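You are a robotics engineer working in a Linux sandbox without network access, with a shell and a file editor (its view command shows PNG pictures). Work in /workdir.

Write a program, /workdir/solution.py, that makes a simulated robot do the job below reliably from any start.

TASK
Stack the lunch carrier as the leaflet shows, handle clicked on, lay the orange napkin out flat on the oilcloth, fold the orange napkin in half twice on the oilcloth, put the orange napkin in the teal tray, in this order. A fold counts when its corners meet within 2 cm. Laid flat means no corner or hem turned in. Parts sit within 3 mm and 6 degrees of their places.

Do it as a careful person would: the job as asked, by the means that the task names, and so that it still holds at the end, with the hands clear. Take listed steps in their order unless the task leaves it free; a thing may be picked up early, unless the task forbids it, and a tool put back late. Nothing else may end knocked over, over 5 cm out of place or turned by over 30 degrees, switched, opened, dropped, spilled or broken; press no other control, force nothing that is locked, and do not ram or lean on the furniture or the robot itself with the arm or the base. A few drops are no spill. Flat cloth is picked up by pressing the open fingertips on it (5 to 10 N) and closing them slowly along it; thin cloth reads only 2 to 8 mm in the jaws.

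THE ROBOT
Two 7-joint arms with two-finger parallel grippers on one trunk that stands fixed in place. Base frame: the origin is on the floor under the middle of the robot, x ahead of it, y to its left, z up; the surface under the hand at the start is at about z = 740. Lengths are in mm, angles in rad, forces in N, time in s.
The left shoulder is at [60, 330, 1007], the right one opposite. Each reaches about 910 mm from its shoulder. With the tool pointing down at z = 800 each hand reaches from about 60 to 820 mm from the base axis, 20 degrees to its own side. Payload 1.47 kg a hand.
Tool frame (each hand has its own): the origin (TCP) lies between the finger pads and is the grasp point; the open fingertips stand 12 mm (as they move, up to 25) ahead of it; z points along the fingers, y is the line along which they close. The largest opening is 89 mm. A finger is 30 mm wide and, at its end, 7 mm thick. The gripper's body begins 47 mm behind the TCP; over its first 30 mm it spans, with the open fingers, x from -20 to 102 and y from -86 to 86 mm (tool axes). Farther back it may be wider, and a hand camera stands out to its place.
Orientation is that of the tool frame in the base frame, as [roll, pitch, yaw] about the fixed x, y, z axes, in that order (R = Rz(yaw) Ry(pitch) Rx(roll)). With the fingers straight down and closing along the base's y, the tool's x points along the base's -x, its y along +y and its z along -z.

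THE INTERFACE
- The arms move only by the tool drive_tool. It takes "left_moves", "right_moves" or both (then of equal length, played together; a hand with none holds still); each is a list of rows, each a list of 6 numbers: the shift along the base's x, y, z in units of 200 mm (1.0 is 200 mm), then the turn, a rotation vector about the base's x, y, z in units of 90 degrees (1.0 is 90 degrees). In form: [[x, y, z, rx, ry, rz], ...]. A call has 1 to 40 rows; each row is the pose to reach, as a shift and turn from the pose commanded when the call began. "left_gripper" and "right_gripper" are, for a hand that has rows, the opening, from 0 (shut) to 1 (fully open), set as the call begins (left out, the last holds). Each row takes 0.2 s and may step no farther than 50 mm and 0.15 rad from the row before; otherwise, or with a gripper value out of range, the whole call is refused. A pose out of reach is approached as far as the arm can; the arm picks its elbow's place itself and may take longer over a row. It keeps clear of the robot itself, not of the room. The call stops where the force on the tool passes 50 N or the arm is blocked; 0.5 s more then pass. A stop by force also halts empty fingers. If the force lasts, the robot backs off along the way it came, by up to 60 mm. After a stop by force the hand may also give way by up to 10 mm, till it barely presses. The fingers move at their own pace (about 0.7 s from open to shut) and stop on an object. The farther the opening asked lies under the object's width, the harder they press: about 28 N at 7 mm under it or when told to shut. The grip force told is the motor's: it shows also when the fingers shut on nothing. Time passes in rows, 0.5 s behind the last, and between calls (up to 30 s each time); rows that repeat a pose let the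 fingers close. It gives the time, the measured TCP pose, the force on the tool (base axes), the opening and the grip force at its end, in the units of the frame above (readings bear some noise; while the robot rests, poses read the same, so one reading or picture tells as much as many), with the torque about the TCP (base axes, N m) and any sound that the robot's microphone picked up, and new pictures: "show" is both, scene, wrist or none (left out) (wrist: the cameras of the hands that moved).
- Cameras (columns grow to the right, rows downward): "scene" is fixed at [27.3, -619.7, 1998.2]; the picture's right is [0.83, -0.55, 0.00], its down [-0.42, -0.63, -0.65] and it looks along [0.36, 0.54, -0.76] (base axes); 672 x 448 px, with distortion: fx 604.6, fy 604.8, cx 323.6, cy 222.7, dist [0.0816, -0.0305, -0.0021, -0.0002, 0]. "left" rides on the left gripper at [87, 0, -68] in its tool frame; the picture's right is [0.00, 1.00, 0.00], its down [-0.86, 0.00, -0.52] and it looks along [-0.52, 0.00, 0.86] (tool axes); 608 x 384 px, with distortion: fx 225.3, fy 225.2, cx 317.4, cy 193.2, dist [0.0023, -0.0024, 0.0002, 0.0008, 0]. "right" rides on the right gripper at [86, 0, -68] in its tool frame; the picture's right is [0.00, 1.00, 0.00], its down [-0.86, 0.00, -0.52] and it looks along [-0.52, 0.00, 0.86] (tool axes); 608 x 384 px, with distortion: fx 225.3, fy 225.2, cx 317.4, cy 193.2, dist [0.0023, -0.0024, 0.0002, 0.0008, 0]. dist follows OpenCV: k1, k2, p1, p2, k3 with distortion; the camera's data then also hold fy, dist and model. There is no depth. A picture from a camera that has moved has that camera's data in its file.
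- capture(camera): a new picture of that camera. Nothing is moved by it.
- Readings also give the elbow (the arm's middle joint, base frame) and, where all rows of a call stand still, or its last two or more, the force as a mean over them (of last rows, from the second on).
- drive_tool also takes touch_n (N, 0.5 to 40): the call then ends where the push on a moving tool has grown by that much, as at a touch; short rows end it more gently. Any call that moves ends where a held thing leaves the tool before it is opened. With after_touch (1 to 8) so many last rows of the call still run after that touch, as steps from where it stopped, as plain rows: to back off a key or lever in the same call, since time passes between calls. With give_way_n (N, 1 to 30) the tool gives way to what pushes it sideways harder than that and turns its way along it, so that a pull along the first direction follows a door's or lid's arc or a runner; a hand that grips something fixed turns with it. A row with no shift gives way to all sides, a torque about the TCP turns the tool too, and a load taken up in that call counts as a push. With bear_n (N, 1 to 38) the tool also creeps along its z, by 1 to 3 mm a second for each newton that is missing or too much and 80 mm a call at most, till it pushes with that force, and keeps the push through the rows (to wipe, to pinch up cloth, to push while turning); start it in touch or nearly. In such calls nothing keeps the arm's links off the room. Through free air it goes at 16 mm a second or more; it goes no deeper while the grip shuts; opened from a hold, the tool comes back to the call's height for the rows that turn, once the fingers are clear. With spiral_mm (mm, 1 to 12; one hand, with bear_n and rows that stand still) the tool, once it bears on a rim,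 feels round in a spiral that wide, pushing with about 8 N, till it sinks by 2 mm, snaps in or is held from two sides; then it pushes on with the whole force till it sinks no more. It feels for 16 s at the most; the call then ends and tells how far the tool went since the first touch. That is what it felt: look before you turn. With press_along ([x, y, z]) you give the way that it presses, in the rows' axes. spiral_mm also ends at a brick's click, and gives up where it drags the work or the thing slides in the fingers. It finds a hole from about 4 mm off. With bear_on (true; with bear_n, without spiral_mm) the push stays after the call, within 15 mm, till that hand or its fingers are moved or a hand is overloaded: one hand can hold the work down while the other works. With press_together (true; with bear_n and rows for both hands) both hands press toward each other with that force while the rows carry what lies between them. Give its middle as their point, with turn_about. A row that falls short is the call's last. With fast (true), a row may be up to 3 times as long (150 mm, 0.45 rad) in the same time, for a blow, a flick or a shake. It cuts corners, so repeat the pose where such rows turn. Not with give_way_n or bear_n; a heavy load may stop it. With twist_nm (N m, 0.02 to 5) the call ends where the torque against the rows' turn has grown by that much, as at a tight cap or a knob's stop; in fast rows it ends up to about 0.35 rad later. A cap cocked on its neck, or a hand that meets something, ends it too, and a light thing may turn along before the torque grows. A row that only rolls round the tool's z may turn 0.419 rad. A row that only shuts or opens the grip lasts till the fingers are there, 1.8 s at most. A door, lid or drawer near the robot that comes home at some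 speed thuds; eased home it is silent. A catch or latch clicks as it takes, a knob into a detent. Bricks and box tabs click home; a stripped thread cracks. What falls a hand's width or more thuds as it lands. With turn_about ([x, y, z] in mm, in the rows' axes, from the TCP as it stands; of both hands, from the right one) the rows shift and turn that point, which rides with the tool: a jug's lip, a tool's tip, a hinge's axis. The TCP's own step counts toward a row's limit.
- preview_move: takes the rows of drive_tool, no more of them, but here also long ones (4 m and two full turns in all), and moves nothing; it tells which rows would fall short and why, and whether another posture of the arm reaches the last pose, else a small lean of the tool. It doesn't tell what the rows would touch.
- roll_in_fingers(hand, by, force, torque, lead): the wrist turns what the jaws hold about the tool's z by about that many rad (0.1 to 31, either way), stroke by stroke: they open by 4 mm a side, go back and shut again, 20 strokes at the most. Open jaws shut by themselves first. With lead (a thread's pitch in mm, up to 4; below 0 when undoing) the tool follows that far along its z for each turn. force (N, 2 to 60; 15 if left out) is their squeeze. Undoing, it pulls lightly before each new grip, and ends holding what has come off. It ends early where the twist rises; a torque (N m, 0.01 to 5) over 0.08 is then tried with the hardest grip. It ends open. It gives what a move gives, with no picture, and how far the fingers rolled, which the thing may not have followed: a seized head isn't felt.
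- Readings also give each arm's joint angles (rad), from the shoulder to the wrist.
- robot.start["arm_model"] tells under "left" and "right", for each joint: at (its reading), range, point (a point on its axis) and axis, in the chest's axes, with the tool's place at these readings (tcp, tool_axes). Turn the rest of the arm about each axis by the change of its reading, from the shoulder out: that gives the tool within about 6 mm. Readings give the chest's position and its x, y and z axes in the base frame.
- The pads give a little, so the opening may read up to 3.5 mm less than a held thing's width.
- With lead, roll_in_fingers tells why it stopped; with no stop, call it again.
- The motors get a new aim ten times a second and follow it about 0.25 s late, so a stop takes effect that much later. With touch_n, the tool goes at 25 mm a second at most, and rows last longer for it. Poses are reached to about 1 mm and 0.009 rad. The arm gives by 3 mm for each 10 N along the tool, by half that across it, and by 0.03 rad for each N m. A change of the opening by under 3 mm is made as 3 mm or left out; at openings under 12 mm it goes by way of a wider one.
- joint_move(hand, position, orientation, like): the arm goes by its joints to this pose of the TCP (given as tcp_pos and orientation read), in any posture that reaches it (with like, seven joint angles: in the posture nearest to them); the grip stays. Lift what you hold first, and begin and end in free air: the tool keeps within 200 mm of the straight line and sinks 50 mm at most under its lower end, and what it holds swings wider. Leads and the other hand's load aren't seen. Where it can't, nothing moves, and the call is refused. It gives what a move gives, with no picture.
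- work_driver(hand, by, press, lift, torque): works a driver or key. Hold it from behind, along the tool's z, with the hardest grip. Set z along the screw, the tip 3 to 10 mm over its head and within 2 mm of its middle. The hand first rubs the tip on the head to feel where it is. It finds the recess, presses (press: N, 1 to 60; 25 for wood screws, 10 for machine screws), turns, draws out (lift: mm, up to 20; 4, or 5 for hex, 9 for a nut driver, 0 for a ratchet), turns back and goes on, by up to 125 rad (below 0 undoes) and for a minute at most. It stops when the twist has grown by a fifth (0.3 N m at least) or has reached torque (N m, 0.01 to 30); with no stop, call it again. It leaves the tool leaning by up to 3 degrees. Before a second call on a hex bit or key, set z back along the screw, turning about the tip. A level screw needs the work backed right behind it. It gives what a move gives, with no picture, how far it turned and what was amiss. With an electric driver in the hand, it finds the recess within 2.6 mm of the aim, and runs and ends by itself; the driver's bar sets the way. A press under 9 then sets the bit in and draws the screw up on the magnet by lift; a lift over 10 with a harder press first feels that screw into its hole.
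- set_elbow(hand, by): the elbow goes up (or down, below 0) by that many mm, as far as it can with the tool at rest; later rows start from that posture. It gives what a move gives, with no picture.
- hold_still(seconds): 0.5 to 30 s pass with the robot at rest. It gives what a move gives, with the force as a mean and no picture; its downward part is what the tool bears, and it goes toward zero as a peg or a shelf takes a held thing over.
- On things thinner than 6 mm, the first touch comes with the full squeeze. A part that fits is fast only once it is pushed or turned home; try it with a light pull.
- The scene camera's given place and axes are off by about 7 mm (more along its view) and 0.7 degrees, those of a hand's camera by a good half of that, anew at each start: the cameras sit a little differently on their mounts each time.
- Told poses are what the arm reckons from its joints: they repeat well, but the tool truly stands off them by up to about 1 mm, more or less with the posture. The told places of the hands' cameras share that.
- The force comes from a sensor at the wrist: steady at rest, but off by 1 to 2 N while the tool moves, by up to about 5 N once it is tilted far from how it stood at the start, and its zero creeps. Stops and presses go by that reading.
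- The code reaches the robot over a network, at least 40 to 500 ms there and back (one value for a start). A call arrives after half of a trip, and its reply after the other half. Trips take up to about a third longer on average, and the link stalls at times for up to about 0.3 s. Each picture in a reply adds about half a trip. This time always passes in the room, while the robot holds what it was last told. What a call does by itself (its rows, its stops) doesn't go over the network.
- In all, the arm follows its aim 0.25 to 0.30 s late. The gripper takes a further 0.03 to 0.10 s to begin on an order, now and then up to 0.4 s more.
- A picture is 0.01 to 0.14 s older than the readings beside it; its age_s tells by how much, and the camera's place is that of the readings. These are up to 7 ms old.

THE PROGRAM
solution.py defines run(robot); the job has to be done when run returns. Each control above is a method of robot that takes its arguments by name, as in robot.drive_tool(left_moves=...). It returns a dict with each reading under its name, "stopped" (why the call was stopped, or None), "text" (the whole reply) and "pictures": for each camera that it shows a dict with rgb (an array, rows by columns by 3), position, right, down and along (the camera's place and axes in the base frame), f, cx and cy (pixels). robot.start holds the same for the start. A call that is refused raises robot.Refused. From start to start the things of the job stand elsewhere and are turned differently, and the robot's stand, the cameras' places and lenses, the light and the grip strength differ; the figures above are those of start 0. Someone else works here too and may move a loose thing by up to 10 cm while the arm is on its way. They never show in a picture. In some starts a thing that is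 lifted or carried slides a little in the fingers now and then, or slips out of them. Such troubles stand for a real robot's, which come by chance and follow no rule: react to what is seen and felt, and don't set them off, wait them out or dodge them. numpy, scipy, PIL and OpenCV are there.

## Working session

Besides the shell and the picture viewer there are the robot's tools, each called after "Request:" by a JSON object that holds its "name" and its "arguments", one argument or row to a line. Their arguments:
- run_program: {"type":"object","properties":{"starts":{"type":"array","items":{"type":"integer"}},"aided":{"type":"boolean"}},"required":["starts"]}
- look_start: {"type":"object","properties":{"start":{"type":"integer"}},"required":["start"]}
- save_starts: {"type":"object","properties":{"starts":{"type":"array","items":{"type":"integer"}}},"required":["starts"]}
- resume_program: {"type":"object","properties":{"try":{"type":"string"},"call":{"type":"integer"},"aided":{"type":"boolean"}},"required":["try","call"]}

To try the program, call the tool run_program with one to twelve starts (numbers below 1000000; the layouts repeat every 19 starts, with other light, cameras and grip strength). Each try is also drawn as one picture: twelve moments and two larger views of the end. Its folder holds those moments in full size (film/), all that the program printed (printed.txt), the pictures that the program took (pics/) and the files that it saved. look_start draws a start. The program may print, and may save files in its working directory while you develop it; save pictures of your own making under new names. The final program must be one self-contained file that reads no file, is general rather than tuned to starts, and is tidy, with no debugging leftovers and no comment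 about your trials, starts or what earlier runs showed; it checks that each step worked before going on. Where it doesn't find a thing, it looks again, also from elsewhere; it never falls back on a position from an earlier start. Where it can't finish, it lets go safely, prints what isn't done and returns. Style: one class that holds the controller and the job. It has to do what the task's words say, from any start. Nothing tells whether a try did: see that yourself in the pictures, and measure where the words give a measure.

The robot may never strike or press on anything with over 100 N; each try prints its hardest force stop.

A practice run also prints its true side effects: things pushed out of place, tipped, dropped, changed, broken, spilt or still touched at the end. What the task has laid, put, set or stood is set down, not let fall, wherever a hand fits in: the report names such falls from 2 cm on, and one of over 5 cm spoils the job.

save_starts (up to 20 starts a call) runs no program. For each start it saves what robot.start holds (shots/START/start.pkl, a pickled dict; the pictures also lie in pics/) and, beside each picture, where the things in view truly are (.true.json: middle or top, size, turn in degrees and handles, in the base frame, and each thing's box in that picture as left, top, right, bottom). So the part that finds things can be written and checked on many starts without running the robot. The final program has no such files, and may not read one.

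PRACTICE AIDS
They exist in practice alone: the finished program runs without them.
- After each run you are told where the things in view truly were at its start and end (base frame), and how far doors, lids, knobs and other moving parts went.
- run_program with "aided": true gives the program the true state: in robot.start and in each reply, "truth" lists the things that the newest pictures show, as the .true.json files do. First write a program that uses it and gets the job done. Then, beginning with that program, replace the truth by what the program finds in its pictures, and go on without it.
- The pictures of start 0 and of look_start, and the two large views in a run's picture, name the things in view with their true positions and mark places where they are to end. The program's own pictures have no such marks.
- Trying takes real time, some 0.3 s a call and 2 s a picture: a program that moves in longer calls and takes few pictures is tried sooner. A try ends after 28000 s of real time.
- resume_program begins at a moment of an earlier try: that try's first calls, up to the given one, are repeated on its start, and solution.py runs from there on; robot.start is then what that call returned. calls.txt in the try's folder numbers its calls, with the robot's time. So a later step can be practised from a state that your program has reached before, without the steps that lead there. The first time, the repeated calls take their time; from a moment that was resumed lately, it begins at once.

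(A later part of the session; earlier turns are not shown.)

```bash
cd /workdir && cat src/80_napkin.py src/90_run.py
```

```text
    # ---------------------------------------------------------------- finding the napkin and the tray

    def look_down(self, target, height=1075):
        """A picture from the left hand, straight above a place."""
        self.clear_for(LEFT)
        view = self.look_at(LEFT, at_height(target, TABLE) - (height - 670) / 3 * X, height, facing(180, 17), gap=0)
        self.unwind(LEFT)
        return view

    def teal_patches(self, view):
        spots, colours, seen = self.top_view(view, TABLE + TRAY_HEIGHT)
        red, blue, _ = self.tints(colours)
        return [spots[blob] for blob in self.blobs(seen & (red < -0.45) & (abs(blue) < 0.25), 1500)]

    def find_tray(self):
        known = [] if self.tray is None else [self.tray[0]]
        for place in known + [self.oilcloth[0] + (x, y, 0) for x, y in ((150, 300), (0, 400), (150, 100), (-50, 200))]:
            for patch in self.teal_patches(self.look_down(place)):
                middle, size, angle = cv2.minAreaRect(patch[:, :2].astype(np.float32))
                if abs(np.subtract(size, 2 * TRAY_HALF)).max() < 14:
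                    self.tray = vec(*middle, TABLE), turn(UP, wrap(angle, 90))
                    return self.tray
        raise RuntimeError("the tray wasn't found")

    def in_tray(self, points, margin=0.0):
        return (abs(apply(inverse(self.tray), points)[..., :2]) < TRAY_HALF - margin).all(-1)

    def see_napkin(self):
        """Look at the whole napkin from above, and find the tray anew if it shows elsewhere."""
        places = [self.oilcloth[0] + (x, y, 0) for x, y in ((-80, 300), (-20, 20), (-100, 450), (150, 300), (-100, -200))]
        for target in ([] if self.napkin is None else [self.napkin]) + places:
            for height in (1100, 1110, 1150):
                view = self.look_down(target, height)
                cloth = self.cloth_in(view)
                if not cloth:
                    break
                target = self.napkin = (cloth.outline.min(0) + cloth.outline.max(0)) / 2
                if cloth.whole or height == 1150:
                    if any(self.in_tray(patch, -8).mean() < 0.95 for patch in self.teal_patches(view)[:1]):
                        self.attempt(self.find_tray)
                    return cloth
        raise RuntimeError("the napkin wasn't found")

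    # ---------------------------------------------------------------- spreading the napkin

    @staticmethod
    def grip(point, closing, opening=PINCH_GAP, sliding=True, lean=0.0):
        """A pinch at a point.

        A hand that slides along its closing direction keeps the finger on that side in place.
        With a lean, the other finger is the lower one.
        """
        point = at_height(point, TABLE)
        return SimpleNamespace(point=point, angle=heading(closing), opening=opening, lean=lean,
                               held=point + sliding * opening / 2 * unit(closing))

    def is_sound(self, cloth, grip):
        """Whether both fingers would come down on cloth, and not where a pinch has just failed."""
        return (grip.point[0] > TABLE_EDGE + 28 and all(norm(grip.point - miss) > 12 for miss in self.misses)
                and self.cover(cloth, grip.point + np.outer((-23, 0, 23), toward(grip.angle))).min() > 0.5)

    def hem_grip(self, hem, mark, slant):
        """A pinch so far along a hem that closes across it (slant 0), or along it (90) or against it (-90)."""
        before, point, after = np.transpose([np.interp(mark + vec(-30, 0, 30), hem.marks, row) for row in hem.points.T])
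        along = unit(after - before)
        inward = np.cross(UP, along)
        grip = self.grip(point + (13 if slant else 29) * inward, turn(UP, -slant) @ inward)
        grip.mark, grip.depth = mark + (grip.held - grip.point) @ along, (grip.held - point) @ inward
        return grip

    def tip_grips(self, cloth):
        """Pinches at the points where the napkin's outline stands out, the sharpest first."""
        angles, inward = self.bends(cloth)
        tips = np.nonzero((angles == ndimage.minimum_filter(angles, 15, mode="wrap")) & (angles < 175))[0]
        options = [[self.grip(cloth.outline[k] + depth * inward[k], inward[k]) for depth in (38, 54)]
                   for k in tips[np.argsort(angles[tips])]]
        return [grip for grips in options for grip in [grip for grip in grips if self.is_sound(cloth, grip)][:1]]

    def hem_holds(self, cloth):
        """Pairs of pinches on a hem, the most promising first.

        Sense is 1 if the napkin keeps its side up when it is laid away from the robot, and -1 if toward it.
        Outboard is how much of the hem is taken to lie beyond the right hand.
        """
        holds = []
        for hem in self.hems(cloth):
            length, sense = hem.marks[-1], 1 if abs(wrap(heading(hem.along) - 52)) < 83 else -1
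            merit = 60 * hem.true + 30 * sense + 40 * self.chance.random()
            if self.last_held is not None and norm(hem.points.mean(0) - self.last_held) < 70:
                merit -= 60
            for a, b, slant_a, slant_b in product(*2 * [(30, 45, 70, 105, 140)], *2 * [(0, 90)]):
                if length - a - b < 95 + (slant_a + slant_b) / 3:
                    continue
                grips = self.hem_grip(hem, a, slant_a), self.hem_grip(hem, length - b, -slant_b)
                corners = hem.corners[0] and a < 50, hem.corners[1] and b < 50
                gain = (length - a - b) * (0.5 + hem.true / 2) + 50 * sum(corners) - (slant_a + slant_b) / 2
                if merit + gain > 110 and all(self.is_sound(cloth, grip) for grip in grips):
                    holds.append(SimpleNamespace(merit=merit + gain, grips=dict(zip((RIGHT, LEFT), grips[::sense])),
                                                 sense=sense, outboard=np.where(corners, (a, b), 45)[::sense][0]))
                    holds[-1].kind = f"hem{sense:+d} {length:.0f}/{hem.true:.1f} c{sum(corners)} {a},{b} {slant_a},{slant_b}"  # DEV
        return sorted(holds, key=lambda hold: -hold.merit)

    def beside_carrier(self, x, room, limits):
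        """A place so far ahead of the oilcloth's middle and so far left of the carrier, within limits either way."""
        posts, middle = self.posts(), self.oilcloth[0]
        return middle + (x, np.clip((posts[:, 1] + posts[:, 2]).max() + room - middle[1], *limits), 0)

    def plan_hem_lay(self, hold):
        """Plan a lay by a hem that leaves the napkin as near to the oilcloth's middle as the arms allow."""
        right, left = hold.grips[RIGHT], hold.grips[LEFT]
        span, depth = abs(left.mark - right.mark) - 2, (left.depth + right.depth) / 2
        offset = hold.sense * (NAPKIN / 2 - depth), hold.outboard + (span - NAPKIN) / 2, 0
        for x in (-20, -45, -62, -78, -110) if hold.sense > 0 else (-20, -45):
            end, drop = self.beside_carrier(x, 205, (-15, 28)) + offset, NAPKIN - depth + 20
            way = self.over_edge(end, drop) if hold.sense > 0 else self.in_a_sweep(end, -X, drop)
            plan = self.plan_lay(hold.grips, way, span)
            if plan:
                self.kind = self.kind[:5] + f'{x}' + self.kind[5:]  # DEV
                return plan
        return None

    def plan_tip_lay(self, grips):
        """Plan a lay by any two pinches, which are drawn apart while the napkin hangs."""
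        span, posts = norm(grips[0].held - grips[1].held), self.obstacles()
        end = at_height((TABLE_EDGE + 215, self.beside_carrier(0, 85, (-150, -90))[1] + span / 2), TABLE)
        for right, left in sorted((grips, grips[::-1]), key=lambda pair: norm(pair[0].point - SHOULDER[RIGHT])):
            plan = (abs(wrap(heading(left.point - right.point) - 70)) < 100
                    and self.plan_lay({RIGHT: right, LEFT: left}, self.over_edge(end, 280), span))
            if plan:
                plan.stretch = max(330 - span, 0)
                stretched = [shifted(plan.landing[-1][LEFT], (30, share * plan.stretch, 0)) for share in (0.5, 1)]
                if all(self.is_clear(LEFT, pose, PINCH_GAP, posts) for pose in stretched):
                    return plan
        return None

    def spreading_plans(self, cloth):
        """Ways to open the napkin further, the most promising first; None stands for one that can't be done."""
        posts, tips = self.obstacles(), self.tip_grips(cloth)

        @lru_cache(None)
        def right_can_at(x, y, angle):
            return bool(self.pinch_options({RIGHT: self.grip((x, y), toward(angle))}, posts))

        def right_can(grip):
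            return right_can_at(*grip.point[:2], grip.angle)

        def spacing(grips):
            return norm(grips[0].held - grips[1].held)

        if self.stalls < 3:
            for hold in islice((hold for hold in self.hem_holds(cloth) if right_can(hold.grips[RIGHT])), 20):
                self.kind = hold.kind  # DEV
                yield self.plan_hem_lay(hold)
            for grips in sorted(combinations(tips, 2), key=lambda grips: 60 * self.chance.random() - spacing(grips)):
                if 130 < spacing(grips) < 320 and any(map(right_can, grips)):
                    self.kind = f"pair {spacing(grips):.0f}"  # DEV
                    yield self.plan_tip_lay(grips)
        self.stalls, self.widest = 0, 0
        depths = ndimage.distance_transform_edt(cloth.mask)
        deepest = cloth.spots[np.unravel_index(depths.argmax(), depths.shape)]
        central = [self.grip(deepest, toward(angle + 90 * self.chance.random())) for angle in (0, 90)]
        end = at_height((TABLE_EDGE + 130, self.beside_carrier(0, 85, (-130, -90))[1]), TABLE)
        for grip in tips[:max(3 - len(self.misses), 0)] + central + tips:
            self.kind = "single"  # DEV
            yield self.plan_lay({LEFT: grip}, self.in_a_sweep(end, toward(-100 + 15 * self.chance.random()), 390))

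    def slide(self, by):
        """Press the open fingertips on the napkin, ahead of its middle, and draw it along the table."""
        self.kind = "slide"  # DEV
        for reach in (90, 45):
            grip = self.grip(self.napkin + reach * unit(by), np.cross(UP, by), 76, sliding=False)
            grip.held = grip.point + by
            for _, poses in self.pinch_options({LEFT: grip}, self.obstacles()):
                try:
                    self.touch_down(poses, grip.opening)
                    self.rub({LEFT: by}, grip.opening, grip.opening, 4)
                finally:
                    self.release([LEFT], grip.opening)
                self.napkin = self.napkin + by
                return
        raise RuntimeError("the left hand can't get at the napkin")

    def spread(self, cloth):
        """Slide a napkin that only lies in the wrong place; else hang it up and lay it down once."""
        by = self.beside_carrier(-12, 205, (0, 12)) - at_height(self.napkin, TABLE)
        astray = self.is_flat(cloth) or cloth.share > 0.78 and cloth.outline[:, 0].min() < TABLE_EDGE
        self.slides = self.slides + 1 if astray and self.slides < 2 and norm(by) > 8 else 0
        if self.slides:
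            self.slide(by)
        else:
            self.stalls = 0 if cloth.share > min(self.widest + 0.04, 0.75) else self.stalls + 1
            self.widest = max(self.widest, cloth.share)
            self.lay(self.spreading_plans(cloth))

    # ---------------------------------------------------------------- folding the napkin

    def fold_plans(self, right, left, insets, ends):
        """Plans to hang the napkin up by the line between two points of its edges, and to lay it down double."""
        along = unit(left - right)
        for inset, x in product(insets, ends):
            grips = {hand: self.grip(point, np.cross(UP, along), sliding=False)
                     for hand, point in ((RIGHT, right + inset * along), (LEFT, left - inset * along))}
            way = self.over_edge(self.beside_carrier(x, 215, (0, 25)), NAPKIN / 2)
            yield self.plan_lay(grips, way, norm(left - right) - 2 * inset - 1, ironing=False)

    def fold_first(self, cloth):
        """Fold the flat napkin along the middle line that runs from side to side."""
        sheet, lines = self.sheet(cloth), []
        for axis in (0, 1):
            share = 0.5 + (sheet.margins[axis] - sheet.margins[axis + 2]) / 2 / PLAID_PITCH
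            line = (1 - share) * sheet.middles.take(3, axis) + share * sheet.middles.take(4, axis)
            lines.append([line[0] + sheet.margins[3 - axis] * unit(line[0] - line[2]),
                          line[-1] + sheet.margins[1 - axis] * unit(line[-1] - line[-3])])
        right, left = sorted(max(lines, key=lambda ends: abs(ends[0] - ends[1])[1]), key=lambda end: end[1])
        self.lay(self.fold_plans(right, left, (22, 40, 60), (30, 0)))

    def fold_second(self, cloth):
        """Fold the halved napkin along its short middle line; the first fold lies on the far side."""
        middles = self.side_middles(cloth)
        hems, fold = sorted(min((middles[::2], middles[1::2]), key=lambda ends: norm(ends[0] - ends[1])),
                            key=lambda end: end[0])
        self.lay(self.fold_plans(hems, fold, (25, 18), (10, -15)), tent=True)

    def put_in_tray(self, cloth):
        """Scoop the folded napkin up by its last fold, on the far side, and lay it in the tray."""
        self.find_tray()
        middles = self.side_middles(self.see_napkin())
        fold = max(middles, key=lambda middle: middle[0])
        inward = unit(middles.mean(0) - fold)
        grip = self.grip(fold + 2 * inward, inward, lean=20)
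        sides = sorted(ring(1, 4) @ self.tray[1].T, key=lambda side: -side @ toward(60))[:2]
        self.lay(self.plan_lay({LEFT: grip}, self.over_rim(side, far), swing=wrap(heading(side) - heading(-inward)),
                               ironing=False) for side in sides for far in (62, 58, 54))

    def progress(self, cloth):
        """How many of the napkin's steps would leave it as it looks."""
        if self.on_oilcloth(cloth.outline, -3).all():
            return 1 if self.is_flat(cloth) else 2 if self.is_folded(cloth, 1) else 3 if self.is_folded(cloth, 2) else 0
        return 4 if self.in_tray(cloth.outline, 2).all() and self.is_folded(cloth, 2) else 0

    def do_napkin(self):
        """Take the napkin through its steps, each checked by a look; after one that went wrong, spread it anew."""
        steps = [(self.spread, "laid flat"), (self.fold_first, "folded"), (self.fold_second, "folded twice"),
                 (self.put_in_tray, "in the tray")]
        self.achieve("the napkin isn't begun: the tray wasn't found", self.find_tray, lambda: self.tray, 2)
        done = repeats = 0
        for _ in range(MOST_LAYS):
            cloth = self.attempt(self.see_napkin) or self.see_napkin()
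            seen = self.progress(cloth)
            repeats = repeats + 1 if seen == done else 0
            done = seen if seen in (1, done, done + 1) and repeats < 3 else 0
            if done == len(steps):
                return
            self.attempt(lambda: steps[done][0](cloth))
        raise RuntimeError(f"the napkin isn't {steps[done][1]}")

    # ---------------------------------------------------------------- the job

    def attempt(self, step):
        """Run a step and return its result; after trouble, say so and return None."""
        try:
            return step()
        except (RuntimeError, self.robot.Refused) as trouble:
            print("Trouble:", trouble)
            return None

    def achieve(self, lack, step, done, tries=5):
        """Repeat a step till a check shows that it worked; lack says what isn't done otherwise."""
        for _ in range(tries):
            self.attempt(step)
            self.free_hands()
            if self.attempt(done):
                return
        raise RuntimeError(lack)

    def free_hands(self):
        for hand in 2 * list(OTHER):
            if self.held[hand]:
                self.attempt(lambda: self.put_back(hand))

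    def run(self):
        todo = ["stacking the carrier", "laying out, folding and putting away the napkin"]
        try:
            self.achieve("the oilcloth wasn't found", self.calibrate, lambda: self.oilcloth, 3)
            for part in (self.stack_carrier, self.do_napkin):
                part()
                todo.pop(0)
            print("Done: the carrier is stacked, and the napkin lies folded in the tray.")
        except (RuntimeError, self.robot.Refused) as lack:
            print(f"Not done: {' and '.join(todo)}, as {lack}.")
        self.free_hands()
        for hand in OTHER:
            self.attempt(lambda: self.park(hand))


def run(robot):
    LunchJob(robot).run()
```

```bash
cd /workdir && cat src/50_carrier.py
```

```text
    # ---------------------------------------------------------------- picking and placing

    def posts(self, without=None):
        """What stands on the table, as rows of x, y, radius and top of upright cylinders."""
        rows = []
        for name, pose in self.parts.items():
            if name == CARRIER:
                top = POT_HEIGHT + TIER * (self.tiers() - 1)
                own = [(0, 0, POT_RADIUS, top + 8 * (LID in self.stack)), (0, SOCKET_OFFSET, 10, SOCKET_HEIGHT)]
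                own += [(x, 0, *size) for x in (ROD_OFFSET, -ROD_OFFSET) for size in ((3, ROD_HEIGHT), (15, top - 8))]
                own += [(x, 0, 12, HANDLE_FOOT + 30) for x in range(-68, 69, 17)] * (HANDLE in self.stack)
                own += [(0, SOCKET_OFFSET, 24, 160)] * (SPOON in self.stack)
            elif name in (RED, YELLOW):
                own = [(x, 0, 14, 46) for x in (ROD_OFFSET, -ROD_OFFSET)]
                own += [(0, 0, POT_RADIUS, POT_HEIGHT)] * (name != without)
            else:
                continue
            rows += [(*apply(pose, (x, y, 0))[:2], radius, TABLE + top) for x, y, radius, top in own]
        return np.array(rows)

    @staticmethod
    def room(points, posts):
        """Least distance between points and the posts."""
        points = points[:, None]
        return np.maximum(norm(points[..., :2] - posts[:, :2]) - posts[:, 2], points[..., 2] - posts[:, 3]).min()

    def clearance(self, pose, gap, posts):
        """Least distance between the gripper at a pose and the posts."""
        return self.room(apply(pose, self.hand_model(gap)[1]), posts)

    def ease(self, hand, pose):
        """How comfortably an arm takes a pose; below zero it can't."""
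        return min(self.spare_reach(hand, pose) / 2, (self.spare_twist(hand, pose) - 10) / 2)

    def clear_for(self, hand):
        """Park the other hand if it is over the work."""
        other = OTHER[hand]
        if self.pose(other)[0][1] * np.sign(SHOULDER[other][1]) < 450:
            self.park(other)

    def take(self, name, choose, gap, widths):
        """Pick a part up with the grasp that choose offers; returns the hand that holds it."""
        self.search(name)
        for _ in range(5):
            hand, planned = choose(None)
            self.clear_for(hand)
            above = self.within_reach(hand, shifted(planned, 110 * UP))
            self.travel(hand, above, gap=gap)
            view = self.look(hand)
            if not (self.track(name, view, 0.75) or self.spot(name, view)):
                self.search(name, hand)
                continue
            for neighbour in set(self.parts) & {CARRIER, RED, YELLOW} - {name}:
                self.notice(neighbour, view)
            grasp = choose((hand, planned))[1]
            if norm(grasp[0] - planned[0]) < 12 and angle_between(grasp[1], planned[1]) < 10:
                break
        else:
            raise RuntimeError(f"the {name} doesn't stay put")
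        self.go(hand, self.within_reach(hand, shifted(grasp, 70 * UP)), shifted(grasp, 30 * UP), step=25, rest=1)
        if self.move(hand, grasp, touch_n=6, rest=1) and self.error(hand, grasp) > 4:
            raise RuntimeError(f"the fingers met something over the {name}")
        self.set_gap(hand, 0, 2)
        if not widths[0] < self.gap(hand) < widths[1]:
            self.set_gap(hand, gap, 2)
            raise RuntimeError(f"the fingers didn't close on the {name}")
        found = self.parts.pop(name)
        self.held[hand] = SimpleNamespace(name=name, pose=chain(inverse(self.pose(hand)), found), origin=found, gap=gap)
        self.go(hand, shifted(self.pose(hand), 15 * UP), step=8)
        return hand

    def best_grasp(self, name, candidates, gap, planned):
        """Of (grasp, pose at the carrier, merit), the one with most room and reach; a planned one is kept to."""
        posts, options = self.posts(name), []
        for grasp, over, merit in candidates:
            room = self.clearance(grasp, gap, posts) - 2
            for hand in planned[:1] if planned else OTHER:
                ease = max(self.ease(hand, pose) for pose in over)
                margin = min(room, self.ease(hand, grasp), ease, 10)
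                bonus = merit + (hand == RIGHT) + min(ease, 40) / 20
                if planned:
                    bonus -= angle_between(grasp[1], planned[1][1]) / 2
                options.append((margin + bonus, margin, hand, grasp))
        _, margin, hand, grasp = max(options, key=lambda option: option[0])
        if margin < -1 and not planned:
            raise RuntimeError(f"no hand can get at the {name}")
        return hand, grasp

    def gauge(self, hand, views, freedom=IN_PINCH):
        """Measure how the hand's load sits in the fingers."""
        held = self.held[hand]
        outline, best = SHAPES[held.name], (0, None)
        for spans in ((4, 3, 2), (8, 5, 3, 2), (20, 14, 9, 5, 3, 2)):
            pose = self.fit_shape(views, chain(self.pose(hand), held.pose), outline, freedom, spans)
            support = self.support(views, pose, outline, 1.5)
            if support > best[0] + 0.05:
                best = support, pose
        if best[0] < 0.5:
            raise RuntimeError(f"the {held.name} isn't in the fingers as it should be")
        held.pose = chain(inverse(self.pose(hand)), best[1])

    def tool_for(self, hand, pose):
        """The tool pose that brings the hand's load to a pose."""
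        return chain(pose, inverse(self.held[hand].pose))

    def let_go(self, hand):
        """Open the fingers and draw them back off the load."""
        self.set_gap(hand, self.held[hand].gap, 2)
        self.held[hand] = None
        pose = self.pose(hand)
        self.go(hand, *(self.within_reach(hand, shifted(pose, -back * pose[1][:, 2])) for back in (20, 40, 60)))

    def put_back(self, hand):
        """Set the hand's load down where it came from, if it is still in the fingers."""
        held = self.held[hand]
        self.parts[held.name] = held.origin
        if self.gap(hand) > 0.5:
            self.clear_for(hand)
            self.travel(hand, self.tool_for(hand, shifted(held.origin, 60 * UP)))
            self.lower(hand, shifted(held.origin, 40 * UP), held.origin)
            self.let_go(hand)
        self.held[hand] = None

    # ---------------------------------------------------------------- stacking the carrier

    def seat(self, height, angle=0.0):
        """The pose of a part whose foot is at a height over the carrier's, turned by an angle against it."""
        return chain(self.parts[CARRIER], (height * UP, turn(UP, angle)))

    def line_up(self, hand, freedom):
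        """Hold the load over the carrier and measure both; returns the angle at which it is to go on."""
        for _ in range(3):
            overs = {angle: self.tool_for(hand, self.seat(ROD_HEIGHT + 12, angle)) for angle in (0, 180)}
            angle = max(overs, key=lambda a: min(self.ease(hand, shifted(overs[a], -20 * UP)), 25)
                        - angle_between(overs[a][1], self.pose(hand)[1]) / 90)
            self.travel(hand, self.within_reach(hand, overs[angle]))
            view = self.look(hand)
            self.gauge(hand, [view], freedom)
            if self.track(CARRIER, view, 0.5):
                return angle
            self.search(CARRIER, OTHER[hand])
            self.clear_for(hand)
        raise RuntimeError("the carrier doesn't stay put")

    def lower(self, hand, start, end):
        """Lower the load from one pose toward another till it touches; returns how far above that it is then."""
        ready = self.tool_for(hand, start)
        if self.pose(hand)[0][2] > ready[0][2] + 20:
            self.go(hand, shifted(ready, 15 * UP), step=20)
        self.go(hand, ready, step=8, rest=2)
        self.settle(hand, ready)
        self.move(hand, self.tool_for(hand, shifted(end, -6 * UP)), touch_n=4, step=8)
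        return self.height_over(hand, end)

    def height_over(self, hand, pose):
        return chain(self.pose(hand), self.held[hand].pose)[0][2] - pose[0][2]

    def feel_in(self, hand, end, radius):
        """Push the load, which has touched short of its end pose, on lightly; on a rim, let it feel its way."""
        for search in ({}, {"spiral_mm": radius}):
            if self.height_over(hand, end) > 3:
                self.drive(**{hand + "_moves": [[0.0] * 6] * 8}, bear_n=7, press_along=[0, 0, -1], **search)

    def put_on(self, hand, start, foot, freedom=IN_PINCH):
        """Lower the load onto the carrier from one height of its foot to another, and let go there."""
        for _ in range(4):
            angle = self.line_up(hand, freedom)
            end = self.seat(foot, angle)
            if self.lower(hand, self.seat(start, angle), end) < 15:
                self.feel_in(hand, end, 3)
            if abs(self.height_over(hand, end)) <= 3:
                return self.let_go(hand)
        raise RuntimeError(f"the {self.held[hand].name} doesn't go down onto the carrier")

    def pot_grasp(self, name, planned):
        """A pinch on the pot's wall, best at right angles to its ears."""
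        candidates = []
        for angle in np.arange(0, 360, 7.5):
            for side in (90, -90):
                local = 52.5 * toward(angle) + (POT_HEIGHT + 5) * UP, facing(angle + side)
                overs = [chain(self.seat(ROD_HEIGHT - 25, flip), local) for flip in (0, 180)]
                candidates.append((chain(self.parts[name], local), overs, 3 * abs(toward(angle)[1])))
        return self.best_grasp(name, candidates, POT_GAP, planned)

    def put_pot(self, name):
        hand = self.take(name, lambda planned: self.pot_grasp(name, planned), POT_GAP, (0.5, 10))
        self.put_on(hand, ROD_HEIGHT - 38, TIER * self.tiers())

    def lid_grasp(self, planned):
        grasps = [(self.parts[LID][0] + 38.5 * UP, facing(yaw)) for yaw in range(0, 360, 10)]
        overs = [chain(self.seat(ROD_HEIGHT + 48), (0 * UP, facing(yaw))) for yaw in (0, 180)]
        candidates = [(grasp, overs, -angle_between(grasp[1], facing(160)) / 60) for grasp in grasps]
        return self.best_grasp(LID, candidates, 44, planned)

    def put_lid(self):
        hand = self.take(LID, self.lid_grasp, 44, (14, 26))
        held = self.held[hand]
        held.pose = held.pose[0], held.pose[1] @ turn(UP, heading(held.pose[1][0]))
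        self.put_on(hand, 3 * TIER + 16, 3 * TIER, (2, 2, 2, 3, 3, 0.01))

    def handle_grasp(self, planned):
        """A standing handle is taken across its middle; a lying one beside it, to clear the lid's knob later."""
        pose, candidates = self.parts[HANDLE], []
        standing = pose[1][2, 2] > 0.7
        for offset in [0] if standing else (-34, 34):
            for flip in (0, 180):
                place = at_height(apply(pose, (offset, 0, 22)), TABLE + (34 if standing else 27))
                grasp = place, facing(heading(pose[1][:, 0]) + flip)
                overs = [chain(self.seat(ROD_HEIGHT, angle), chain(inverse(pose), grasp)) for angle in (0, 180)]
                candidates.append((grasp, overs, -2 * np.sign(offset * grasp[1][:, 0] @ pose[1][:, 0])))
        return self.best_grasp(HANDLE, candidates, 34, planned)

    def put_handle(self):
        hand = self.take(HANDLE, self.handle_grasp, 30, (10, 22))
        self.put_on(hand, ROD_HEIGHT + 6, HANDLE_FOOT + 2, (3, 1, 2, 0.5, 4, 0.5))

    def click_handle(self):
        """Press on the handle with the shut fingers till its catch is heard."""
        self.search(CARRIER)
        for offset in (0, 45, -45):
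            options = [(hand, chain(self.seat(HANDLE_FOOT + 30 + self.tip_length(0), angle), (offset * X, DOWN)))
                       for hand in OTHER for angle in (0, 180)]
            hand, top = max(options, key=lambda option: min(self.ease(*option), 20) + (option[0] == RIGHT)
                            - angle_between(option[1][1], self.pose(option[0])[1]) / 360)
            self.clear_for(hand)
            self.travel(hand, shifted(top, 15 * UP), gap=0)
            if not self.move(hand, shifted(top, -4 * UP), touch_n=5, step=5):
                raise RuntimeError("the handle isn't where it was seen")
            self.set_gap(hand, 0, 12, bear_n=36, press_along=[0, 0, -1])
            self.clicked = "snap" in self.sound or "click" in self.sound
            self.go(hand, shifted(top, 30 * UP), step=15)
            if self.clicked:
                return
        raise RuntimeError("the handle doesn't click")

    def spoon_grasp(self, planned):
        """A pinch on the grip with the camera toward the bowl, leaning a little toward the carrier's free side."""
        pose = self.parts[SPOON]
        along = pose[1][:, 2]
        lean = 6 * np.sign(np.cross(UP, self.parts[CARRIER][0] - pose[0]) @ along)
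        rotation = turn(along, lean) @ facing(heading(along) + 180)
        return RIGHT, (apply(pose, 40 * UP) - 21.5 * rotation[:, 2], rotation)

    def hand_over_spoon(self):
        """The right hand stands the spoon upright in the air, and the left one takes it by the bowl."""
        self.travel(RIGHT, shifted(SPOON_WATCH, (0, 90, 30)))
        self.gauge(RIGHT, [self.look(RIGHT)], (3, 3, 3, 4, 4, 0.01))
        spoon = chain(self.pose(RIGHT), self.held[RIGHT].pose)
        spoon = spoon[0], axes(spoon[1][:, 2], X)
        local = max(((145 * UP, facing(yaw)) for yaw in (180, 0)), key=lambda local: min(
            self.spare_twist(LEFT, chain(pose, local)) for pose in (spoon, self.spoon_seat(0))))
        grasp = chain(spoon, local)
        self.travel(LEFT, shifted(grasp, 50 * UP), grasp[0][2] + 50, gap=40)
        self.go(LEFT, grasp, touch_n=4, rest=1)
        self.set_gap(LEFT, 0, 2)
        if self.gap(LEFT) < 0.5:
            raise RuntimeError("the left hand missed the spoon")
        rest = apply(self.oilcloth, (-110, -150, 6)), turn(X, -65) @ turn(UP, 90)
        self.held[LEFT] = SimpleNamespace(name=SPOON, pose=inverse(local), origin=rest, gap=18)
        self.set_gap(RIGHT, 50, 2)
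        self.held[RIGHT] = None
        self.go(RIGHT, SPOON_WATCH, rest=2)

    def gauge_spoon(self):
        """Let both cameras measure how the spoon hangs from the left hand."""
        upright = SPOON_WATCH[0] + (0, 112, -10), np.eye(3)
        self.travel(LEFT, self.tool_for(LEFT, upright), 1110)
        if self.error(RIGHT, SPOON_WATCH) > 5:
            self.travel(RIGHT, SPOON_WATCH)
        self.gauge(LEFT, [self.look(LEFT), self.look(RIGHT)], (25, 25, 5, 12, 12, 0.01))
        self.park(RIGHT)

    def spoon_is_in(self):
        """Whether the left camera sees the green grip go into the socket's mouth."""
        points = apply(self.parts[CARRIER], [(0, SOCKET_OFFSET, SOCKET_HEIGHT + z) for z in (4, 10, -30, -37)])
        red, _, _ = self.tints(self.colours(self.look(LEFT), points)[0])
        return list(red < -0.3) == [True, True, False, False]

    def spoon_seat(self, rise):
        return chain(self.parts[CARRIER], (vec(0, SOCKET_OFFSET, SPOON_FOOT + rise), np.eye(3)))

    def put_spoon(self):
        self.take(SPOON, self.spoon_grasp, 20, (6, 14))
        self.hand_over_spoon()
        for _ in range(4):
            self.gauge_spoon()
            over = self.tool_for(LEFT, self.spoon_seat(SOCKET_HEIGHT + 15))
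            along = self.parts[CARRIER][1][:, 0]
            beside = shifted(over, 130 * along * np.sign(along @ (SHOULDER[LEFT] - over[0])))
            self.travel(LEFT, shifted(beside, 160 * UP), over[0][2] + 160)
            if not self.track(CARRIER, self.look(LEFT), 0.45):
                self.search(CARRIER)
                self.park(RIGHT)
                continue
            self.go(LEFT, beside, over, step=30, rest=2)
            self.track(CARRIER, self.look(LEFT), 0.45)
            if self.lower(LEFT, self.spoon_seat(SOCKET_HEIGHT + 3), self.spoon_seat(0)) > 10:
                self.feel_in(LEFT, self.spoon_seat(0), 5)
            if self.height_over(LEFT, self.spoon_seat(0)) < 15 and self.spoon_is_in():
                return self.let_go(LEFT)
            self.go(LEFT, (at_height(self.pose(LEFT)[0], over[0][2]), over[1]), beside, step=30)
        raise RuntimeError("the spoon doesn't go into its socket")

    def sits(self, name):
        """Look whether a part is in its place on the carrier, and note it if so."""
        self.stack.append(name)
        places = self.around(CARRIER) + SEARCH_VIEWS * (name not in self.parts)
        if self.attempt(lambda: self.glance(CARRIER, RIGHT, places)):
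            self.parts.pop(name, None)
        else:
            self.stack.pop()
        return name in self.stack

    def stack_carrier(self):
        for name in (CARRIER, YELLOW):
            self.search(name)
        for name, put in ((RED, lambda: self.put_pot(RED)), (YELLOW, lambda: self.put_pot(YELLOW)),
                          (LID, self.put_lid), (HANDLE, self.put_handle)):
            self.achieve(f"the {name} isn't on the carrier", put, lambda: self.sits(name))
        self.achieve("the handle isn't clicked on", self.click_handle, lambda: self.clicked)
        self.achieve("the spoon isn't in its socket", self.put_spoon,
                     lambda: SPOON not in self.parts and self.spoon_is_in())
        self.stack.append(SPOON)
```

```bash
cd /workdir && cat src/60_cloth.py && cat x_c2.py && cat dev.py && cat x_full.py && cat build.py
```

```text
    # ---------------------------------------------------------------- seeing the napkin

    def on_oilcloth(self, points, margin=0.0):
        return (abs(apply(inverse(self.oilcloth), points)[..., :2]) < OILCLOTH_HALF - margin).all(-1)

    def cloth_in(self, view, z=TABLE + 2):
        """The napkin in a picture, as a mask over a level, with its outline; None if it isn't there."""
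        spots, colours, seen = self.top_view(view, z)
        red, blue, _ = self.tints(colours)
        seen &= spots[..., 0] > TABLE_EDGE - 4
        # This mix of tints is the same on the napkin's orange and on its pale stripes, and lower on the table.
        plaid = 0.39 * np.exp(red) + 0.61 * np.exp(blue)
        wood = seen & (red > 0.08) & (red < 0.36) & (blue > -0.62) & (blue < -0.28)
        if not wood.any():
            return None
        plaid -= np.median(plaid[wood])
        orange = ndimage.binary_opening(seen & (plaid > 0.03) & (plaid < 0.2) & (red > np.median(red[wood]) + 0.21))
        if orange.sum() < 200:
            return None
        apart = 2 * ndimage.distance_transform_edt(~orange)
        bare = seen & (apart > 20) & self.on_oilcloth(spots, 2)
        nearest = tuple(ndimage.distance_transform_edt(~bare, return_distances=False, return_indices=True))
        ground = np.minimum(ndimage.median_filter(plaid, 9)[nearest], 0) * self.on_oilcloth(spots, 2)
        mask = seen & (apart < 24) & (plaid < 0.25) & (orange | (plaid > (ground + np.median(plaid[orange])) / 2))
        mask = ndimage.binary_opening(ndimage.binary_fill_holes(ndimage.binary_closing(mask)), np.ones((5, 5)))
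        for blob in self.blobs(mask, 1000):
            if 0.12 < orange[blob].mean() < 0.8:
                blob = ndimage.binary_fill_holes(ndimage.binary_dilation(blob, mask=plaid > ground / 2 + 0.04))
                border = max(cv2.findContours(blob.astype(np.uint8), cv2.RETR_EXTERNAL, cv2.CHAIN_APPROX_NONE)[0], key=len)
                hidden = ndimage.binary_dilation(blob, iterations=3) & ~seen & (spots[..., 0] > TABLE_EDGE)
                return SimpleNamespace(spots=spots, mask=blob, red=red, whole=not hidden.any(),
                                       share=4 * blob.sum() / NAPKIN ** 2, outline=spots[border[:, 0, 1], border[:, 0, 0]])
        return None

    def cover(self, cloth, points):
        """How much of each of these points the napkin covers, from 0 to 1."""
        return self.pick(cloth.mask.astype(np.float32), (points - cloth.spots[0, 0])[..., 1::-1] / 2)

    @staticmethod
    def bends(cloth, reach=36):
        """For each point of the outline: the angle that the cloth fills there, and the way into it."""
        offsets = grid(*[np.arange(-reach, reach + 1, 2)] * 2, 0)
        disc = (norm(offsets) <= reach) & (norm(offsets) > reach / 3)
        cells = tuple(np.round((cloth.outline - cloth.spots[0, 0]) / 2).astype(int).T[:2])
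        sums = [cv2.filter2D(cloth.mask.astype(np.float32), -1, disc * weight, borderType=cv2.BORDER_CONSTANT)[cells]
                for weight in (360 / disc.sum(), *np.moveaxis(offsets, -1, 0))]
        return sums[0], unit(np.column_stack(sums[1:]))

    @staticmethod
    def squares(cloth):
        """The plaid's orange squares that show about whole, as (middle, heading of a side, area)."""
        def blur(values, sigma):
            return ndimage.gaussian_filter(values * cloth.mask, sigma)

        rise = cloth.red - blur(cloth.red, 9) / np.maximum(blur(1.0, 9), 1e-3)
        along_x, along_y = np.gradient(cloth.red)
        grain = blur((along_x + 1j * along_y) ** 4 / (along_x ** 2 + along_y ** 2 + 1e-4), 4)
        labels, count = ndimage.label(ndimage.binary_opening(cloth.mask & (rise > 0), np.ones((3, 3))))
        found = []
        for label in range(1, count + 1):
            own = labels == label
            points, angle = cloth.spots[own], np.degrees(np.angle(grain[own].sum())) / 4
            sides = np.sqrt(12) * (points @ turn(UP, angle)).std(0)[:2]
            if 14 < sides.min() and sides.max() < 34 and 4 * len(points) > 330:
                found.append((points.mean(0), angle, 4.0 * len(points)))
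        return found

    def facets(self, cloth):
        """Stretches of unbroken plaid, the largest first: each maps (column, row) to a square."""
        left, facets = sorted(self.squares(cloth), key=lambda square: abs(square[2] - SQUARE ** 2)), []
        while left:
            facet, queue = {(0, 0): left.pop(0)}, [(0, 0)]
            for i, k in queue:
                middle, angle, _ = facet[i, k]
                for quarter, key in enumerate(((i + 1, k), (i, k + 1), (i - 1, k), (i, k - 1))):
                    for n, (other, own, area) in enumerate(left):
                        change = wrap(own - angle, 90)
                        along, across = ((other - middle) @ turn(UP, angle + change / 2 + 90 * quarter))[:2]
                        if key not in facet and abs(change) < 20 and 24 < along < 47 and abs(across) < 9:
                            facet[key] = other, angle + change, area
                            queue.append(key)
                            del left[n]
                            break
            facets.append(facet)
        return sorted(facets, key=len, reverse=True)

    def margin(self, cloth, square, quarter):
        """How far a straight edge of the napkin runs from a square's middle on one side; nan if none is near."""
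        out, side = turn(UP, square[1] + 90 * quarter).T[:2]
        depths = self.cover(cloth, square[0] + grid(np.arange(0.5, 40), (-8, 0, 8), 0) @ [out, side, UP]).sum(0)
        return depths.mean() if np.ptp(depths) < 6 and 10 < depths.mean() < 30 else np.nan

    def follow(self, cloth, point, along, inward):
        """The point up to which the napkin's edge runs on straight from a point of it."""
        line = point + np.arange(0, 240, 3)[:, None] * along
        straight = (self.cover(cloth, line + 8 * inward) > 0.5) & (self.cover(cloth, line - 10 * inward) < 0.5)
        return line[max(int(np.cumprod(straight).sum()), 1) - 1] + 1.5 * along

    def hems(self, cloth):
        """The edges of the napkin that run along its plaid; a fold may look like one.

        Each has points with the cloth to their left, their distances from the first one, the share of it that has
        a hem's margin, and how many of its ends are corners.
        """
        hems = []
        for facet, quarter in product(self.facets(cloth), range(4)):
            rows = {}
            for key, square in facet.items():
                margin = self.margin(cloth, square, quarter)
                if margin > 0:
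                    out = toward(square[1] + 90 * quarter)
                    rows.setdefault(key[quarter % 2], []).append((square[0] + margin * out, out, margin))
            for row in (row for row in rows.values() if len(row) > 1):
                along = np.cross(UP, unit(sum(out for _, out, _ in row)))
                points = np.array(sorted((point for point, _, _ in row), key=lambda point: point @ along))
                ends = []
                for near, sense in ((points[:3][::-1], 1), (points[-3:], -1)):
                    way = unit(near[-1] - near[0])
                    ends.append(self.follow(cloth, near[-1], way, sense * np.cross(way, UP)))
                points = np.vstack([ends[0], points, ends[1]])
                marks = np.r_[0, np.cumsum(norm(np.diff(points, axis=0)))]
                true = (abs(vec(*(margin for _, _, margin in row))[:, None] - HEM_MARGINS) < 3.5).sum(0).max()
                hems.append(SimpleNamespace(points=points, marks=marks, along=along, true=min(true * PLAID_PITCH / marks[-1], 1)))
        for hem in hems:
            hem.corners = [any(abs(hem.along @ other.along) < 0.4 and norm(hem.points[end] - other.points[-1 - end]) < 36
                               for other in hems) for end in (0, -1)]
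        return hems

    def sheet(self, cloth):
        """The napkin as a whole sheet, if all of its plaid shows; else None.

        It has the squares' middles, the margins of its last and first row and column, and its flaw: by how much
        its worst hem, corner or pair of squares falls short.
        """
        facet = next(iter(self.facets(cloth)), {})
        if len(facet) != SQUARES ** 2 or (np.ptp(list(facet), axis=0) != SQUARES - 1).any():
            return None
        keys = np.array(sorted(facet)).reshape(SQUARES, SQUARES, 2)
        middles = np.array([[facet[tuple(key)][0] for key in row] for row in keys])
        seen = np.nan_to_num([[self.margin(cloth, facet[tuple(key)], quarter) for key in side]
                              for quarter, side in enumerate((keys[-1], keys[:, -1], keys[0], keys[:, 0]))])
        margins = HEM_MARGINS[(np.median(seen, 1) > np.roll(np.median(seen, 1), 2)).astype(int)]
        flaws = [(margins[:, None] - seen).max()]
        flaws += [PLAID_PITCH - norm(np.diff(middles, axis=axis)).min() - 2 for axis in (0, 1)]
        for quarter in range(4):
            block = np.rot90(middles, -quarter)[-2:, -2:]
            outs = unit(block[1, 1] - block[(0, 1), (1, 0)])
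            corner = block[1, 1] + margins[[quarter, (quarter + 1) % 4]] @ outs
            flaws.append(38 - self.cover(cloth, corner - np.outer(np.arange(-9.5, 40), unit(outs.sum(0)))).sum())
        return SimpleNamespace(middles=middles, margins=margins, flaw=max(flaws))

    def is_flat(self, cloth):
        sheet = self.sheet(cloth)
        return bool(sheet) and sheet.flaw < 6.5

    @staticmethod
    def corners(cloth):
        """The corners of the four-sided figure that fits the napkin's outline, in their order round it."""
        points = cloth.outline[:, :2]
        corners = cv2.boxPoints(cv2.minAreaRect(points.astype(np.float32)))
        for _ in range(3):
            lines = []
            for a, b in zip(corners, np.roll(corners, -1, 0)):
                along, across = ((points - a) @ turn(UP, heading(b - a))[:2, :2]).T
                own = np.vstack([a, b, points[(abs(along / norm(b - a) - 0.5) < 0.42) & (abs(across) < 30)]])
                vx, vy, x, y = cv2.fitLine(own.astype(np.float32), cv2.DIST_HUBER, 0, 0.01, 0.01).ravel()
                lines.append((-vy, vx, vy * x - vx * y))
            crossings = np.cross(np.roll(lines, 1, 0), lines)
            corners = crossings[:, :2] / crossings[:, 2:]
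        return np.column_stack([corners, np.full(4, TABLE)])

    def side_middles(self, cloth):
        corners = self.corners(cloth)
        return (corners + np.roll(corners, -1, 0)) / 2

    def is_folded(self, cloth, folds):
        """Whether the napkin has the size and shape that one or two even folds give it."""
        if abs(cloth.share * 2 ** folds - 1) > 0.2:
            return False
        corners = self.corners(cloth)
        excess = np.sort(norm(corners - np.roll(corners, 1, 0))) - NAPKIN / vec(2, 2, folds, folds)
        return -16 < excess.min() and excess[:2].max() < 12 and excess.max() < 17
def run(robot):
    j=Dev(robot); V=SimpleNamespace(**VAR)
    def corners(tag):
        j.scene(); c=np.array(j.T['orange napkin']['own_corners']); p=j.pose(LEFT); tip=p[0]+j.tip_length(0)*p[1][:,2]
        print(tag,(c-j.oilcloth[0]).round().astype(int).tolist(),'tip',(tip-j.oilcloth[0]).round(),j.gap(LEFT))
    c=j.see_napkin(); corners('start'); q=j.corners(c); q=q[np.argsort(q[:,1])]
    (a,b),(a2,b2)=[sorted(e,key=lambda p:p[0]) for e in (q[:2],q[2:])]
    start,end=a+V.along*unit(b-a),a2+V.along*unit(b2-a2); u0=np.cross(UP,unit(b-a)); u1=np.cross(UP,unit(b2-a2))
    print('edges',(np.array([a,b,a2,b2])-j.oilcloth[0])[:,:2].round().tolist())
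    g=j.grip(start+(V.flap-V.opening/2)*u0,u0,V.opening,lean=V.lean)
    yaws,pinch=[o for o in j.pinch_options({LEFT:g},j.obstacles()) if abs(wrap(o[0][LEFT]-180))<90][0]
    j.touch_down(pinch,V.opening); j.rub({LEFT:g.held-g.point-V.opening/2*np.sin(np.radians(V.lean))*UP},V.opening,0,V.force); corners('pinch'); j.look(LEFT)
    goal=end-V.back*u1; yaw1=heading(u1)+90
    def at(p,s,z):
        R=turn(UP,s*wrap(yaw1-yaws[LEFT]))@turn(np.cross(UP,u0),V.tilt*s-V.lean*(1-s))@facing(yaws[LEFT])
        return at_height(p,TABLE+z)-j.tip_length(0)*R[:,2],R
    ss=np.linspace(0,1,13)[1:]
    path=[at(g.held+(goal-g.held)*(1-np.cos(np.pi*s))/2,s,V.low+(V.high-V.low)*np.sin(np.pi*s)) for s in ss]
    j.move(LEFT,*path[:6],step=V.step); corners('top'); j.look(LEFT)
    j.move(LEFT,*path[6:],step=V.step,rest=1); corners('end'); j.look(LEFT)
    j.set_gap(LEFT,V.slack,2); corners('open'); p=j.pose(LEFT)
    j.move(LEFT,shifted(p,45*u1+6*UP),shifted(p,70*u1+40*UP),step=12); corners('out')
    j.shift(LEFT,150*UP); print(j.gaps_between('f2')); j.look_down(j.napkin+80*Y,1000)
VAR=dict(along=62,flap=35,opening=44,lean=0,force=6,back=35,tilt=45,low=14,high=75,step=20,slack=44)

# ======================================================== development hooks
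import pickle, time, traceback
np.set_printoptions(precision=1, suppress=True, linewidth=170)
class Dev(LunchJob):
    count = 0
    def __init__(self, robot):
        super().__init__(robot); self.logf = open('log.txt', 'w'); self.T = {}; self.calls = 0; self.tag = ''
        self.note_truth(robot.start)
        if MEM:
            import base64
            m, st = pickle.loads(base64.b64decode(MEM)); vars(self).update(m); self.state = {**st, **robot.start}; self.count = 0
    def note_truth(self, r):
        self.T.update({t['name']: t for t in r.get('truth') or []})
    def log(self, *a):
        print(f"[{self.state['time_s']:.0f}]", *a, file=self.logf, flush=True)
    def memory(self):
        return {k: v for k, v in vars(self).items() if k not in ('robot', 'state', 'logf') and not callable(v)}
    def look(self, hand):
        r = self.robot.capture(camera=hand); self.note_truth(r); pic = r['pictures'][hand]
        who = '/'.join(f.name for f in traceback.extract_stack()[-4:-1])
        pickle.dump(dict(pic=pic, hand=hand, who=who, memory=self.memory(), truth=r.get('truth'), state={k: v for k, v in self.state.items() if k not in ('pictures', 'text', 'truth')}), open(f'shot_{self.count:03d}.pkl', 'wb'))
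        self.log(f'LOOK {self.count:03d}', hand, who); self.count += 1
        return self.make_view(hand, pic)
    def scene(self):
        r = self.robot.capture(camera='scene'); self.note_truth(r); return r
    def drive(self, **a):
        s = super().drive(**a); t = self.state
        who = '/'.join([f.name for f in traceback.extract_stack()[:-1] if f.name not in ('move', 'move_both', 'go', 'drive')][-2:])
        for h in (LEFT, RIGHT):
            if h + '_moves' in a:
                self.log(who, h[0], len(a[h + '_moves']), self.pose(h)[0], 'F', self.force(h), 'gap', self.gap(h), {k: v for k, v in a.items() if not k.endswith(('moves', 'gripper'))} or '', 'STOP ' + s.split('hand):')[-1][:60] if s else '', 'j', np.array(t[h + '_joint angles']))
        extra = [l for l in t['text'].splitlines() if not l.startswith(('time_s', 'left_', 'right_', 'chest', 'left joints allow', 'right joints allow', 'stopped in row'))]
        if extra: self.log('   text:', ' | '.join(extra)[:400])
        return s
    def can_follow(self, goals, other_way=False):
        ok = super().can_follow(goals, other_way)
        if not ok or len(goals) > 1: self.log('   preview', ok, self.kind, self.preview[:330].replace('\n', ' | '))
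        return ok
    def rearrange(self, hand, pose):
        a = np.array(self.state[hand + '_joint angles']); super().rearrange(hand, pose); self.log('   rearrange', hand, a, np.array(self.state[hand + '_joint angles']))
    def gauge(self, hand, views, freedom=IN_PINCH):
        h = self.held[hand]; old = h.pose
        try: super().gauge(hand, views, freedom)
        finally:
            d = chain(inverse(old), h.pose); self.log('   gauge', h.name, d[0], np.degrees(Rotation.from_matrix(d[1]).as_rotvec()), 'support %.2f' % self.support(views, chain(self.pose(hand), h.pose), SHAPES[h.name], 2))
    def spot(self, name, view):
        ok = super().spot(name, view); p = self.parts.get(name)
        self.log('   spot', name, ok, *((p[0], '%.1f' % heading(p[1][:, 0]), p[1][:, 2]) if ok else ()))
        return ok
    def tell(self, *names):
        for n in names:
            t = self.T.get(n); print(n, t and (t.get('centre'), t.get('yaw'), t.get('tilt'), t.get('foot_top_z')))
    def track(self, name, view, *a):
        ok = super().track(name, view, *a); p = self.parts[name]; v = self.past_load(view); o = self.shape_of(name)
        self.log('   track', name, ok, p[0], '%.1f' % heading(p[1][:, 0]), 'support %.2f seen %d/%d' % (self.support([v], p, o), self.trace(v, p, o)[3].sum(), len(o.edges)))
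        return ok
    def guard(self, *steps):
        try:
            for step in steps: step()
        except RuntimeError as e:
            print('FAIL', e); self.log('FAIL', e)
    def nap(self, tag='', hand=None, say=True):
        if hand: self.look(hand)
        else: self.scene()
        t = self.T['orange napkin']; c = np.array(t['own_corners'])
        line = f"{tag} {c.astype(int).tolist()} open {t['lies_open']} top {t['top_z']:.0f} gaps {self.gap(LEFT)} {self.gap(RIGHT)}".replace(', ', ',')
        self.log('NAP', line)
        if say: print(line)
        return c
    def cheat(self):
        self.scene(); self.oilcloth = vec(*self.T['oilcloth']['top']), np.eye(3)
    def props(self):
        """obstacles from the truth, as if the carrier were finished"""
        self.scene()
        for n, t in ((CARRIER, 'lunch carrier'), (RED, 'red lunch pot'), (YELLOW, 'yellow lunch pot')):
            self.parts[n] = at_height(self.T[t]['centre'], TABLE), turn(UP, self.T[t]['yaw'] + 180)
        self.stack = [CARRIER, RED, YELLOW, LID, HANDLE, SPOON]
    note = ''; kind = ''
    def rub(self, slides, start, stop, force):
        super().rub(slides, start, stop, force)
        if stop == 0: self.note += ''.join(f" {h[0]}{self.gap(h)}/{np.degrees(np.arcsin(norm(self.tilt(self.pose(h))))):.0f}" for h in slides)
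    def record(self, tag):
        self.scene(); t = self.T['orange napkin']; c = np.array(t['own_corners'])
        self.log('REC', tag, '|', self.kind, '|', self.note, '| open', t['lies_open'], 'top %.0f' % t['top_z'], 'sides', norm(c - np.roll(c, -1, 0)).astype(int).tolist(), '| shot', self.count)
    def attempt(self, step):
        try: return step()
        except (RuntimeError, self.robot.Refused) as e:
            self.note += ' !' + str(e)[:60]; self.log('TROUBLE', e)
            if self.loud: print('Trouble', e)
    loud = True
    def gaps_between(self, tag):
        self.scene(); t = self.T['orange napkin']; c = np.array(t['own_corners'])
        d = sorted(int(norm(a - b)) for a, b in combinations(c, 2))
        line = f"{tag} {self.note} d {d} top {t['top_z']:.0f} open {t['lies_open']} {(c - self.oilcloth[0]).astype(int).tolist()}".replace(', ', ',')
        self.log('FOLD', line); self.note = ''; return line
def run(robot):
    j=Dev(robot); j.loud=False; out=[]; n=[0]
    def wrap_step(name,k):
        f=getattr(j,name)
        def g(c):
            if j.state['time_s']>LIMIT: raise KeyboardInterrupt
            j.note=''; j.kind=name
            try: j.attempt(lambda:f(c))
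            finally:
                if k is None: n[0]+=1; j.record(f'{n[0]}')
                else:
                    bad='!'*('!' in j.note); j.gaps_between(name); p=np.array(j.T['orange napkin']['own_corners']); d=sorted(norm(a-b) for a,b in combinations(p,2))[k]
                    out.append(f"{f'@{n[0]} '*(k==1)}{name[-3:]}:{d:.0f}{bad}"); n[0]=0
        setattr(j,name,g)
    if robot.start.get('truth'):
        for name,k in (('spread',None),('fold_first',1),('fold_second',5),('put_in_tray',5)): wrap_step(name,k)
    pr=j.progress
    def progress(c):
        r=pr(c); s=j.sheet(c); q=j.corners(c)
        j.log('SEEN',r,'share %.2f'%c.share,'flaw',s and round(s.flaw,1),norm(q-np.roll(q,1,0)),'shot',j.count-1); return r
    j.progress=progress
    sc=j.stack_carrier
    def stack(): sc(); out.append(f"carrier@{j.state['time_s']:.0f}{j.note}")
    j.stack_carrier=stack
    try: j.run()
    except KeyboardInterrupt: out.append(f'TIME @{n[0]}')
    except Exception as e: j.log('CRASH',traceback.format_exc()); out.append('crash '+repr(e)[:80])
    print(*out)
LIMIT=1300
import glob,sys,pickle,base64
s=''.join(open(f).read() for f in sorted(glob.glob('src/*.py')))
open('job.py','w').write(s)
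mem='MEM=None\n'
if len(sys.argv)>2:
    run,n=sys.argv[2],int(sys.argv[3]); sh=pickle.load(open(f'runs/{run}/shot_{n:03d}.pkl','rb'))
    mem='MEM=%r\n'%base64.b64encode(pickle.dumps((sh['memory'],sh['state'])))
    t=sh['state']['time_s']; print([l.strip() for l in open(f'runs/{run}/calls.txt') if 'capture' in l and 0<=float(l.split()[1])-t<3], sh['who'])
if len(sys.argv)>1: s+='\n'+open('dev.py').read()+mem+open(sys.argv[1]).read()
open('solution.py','w').write(s)
```

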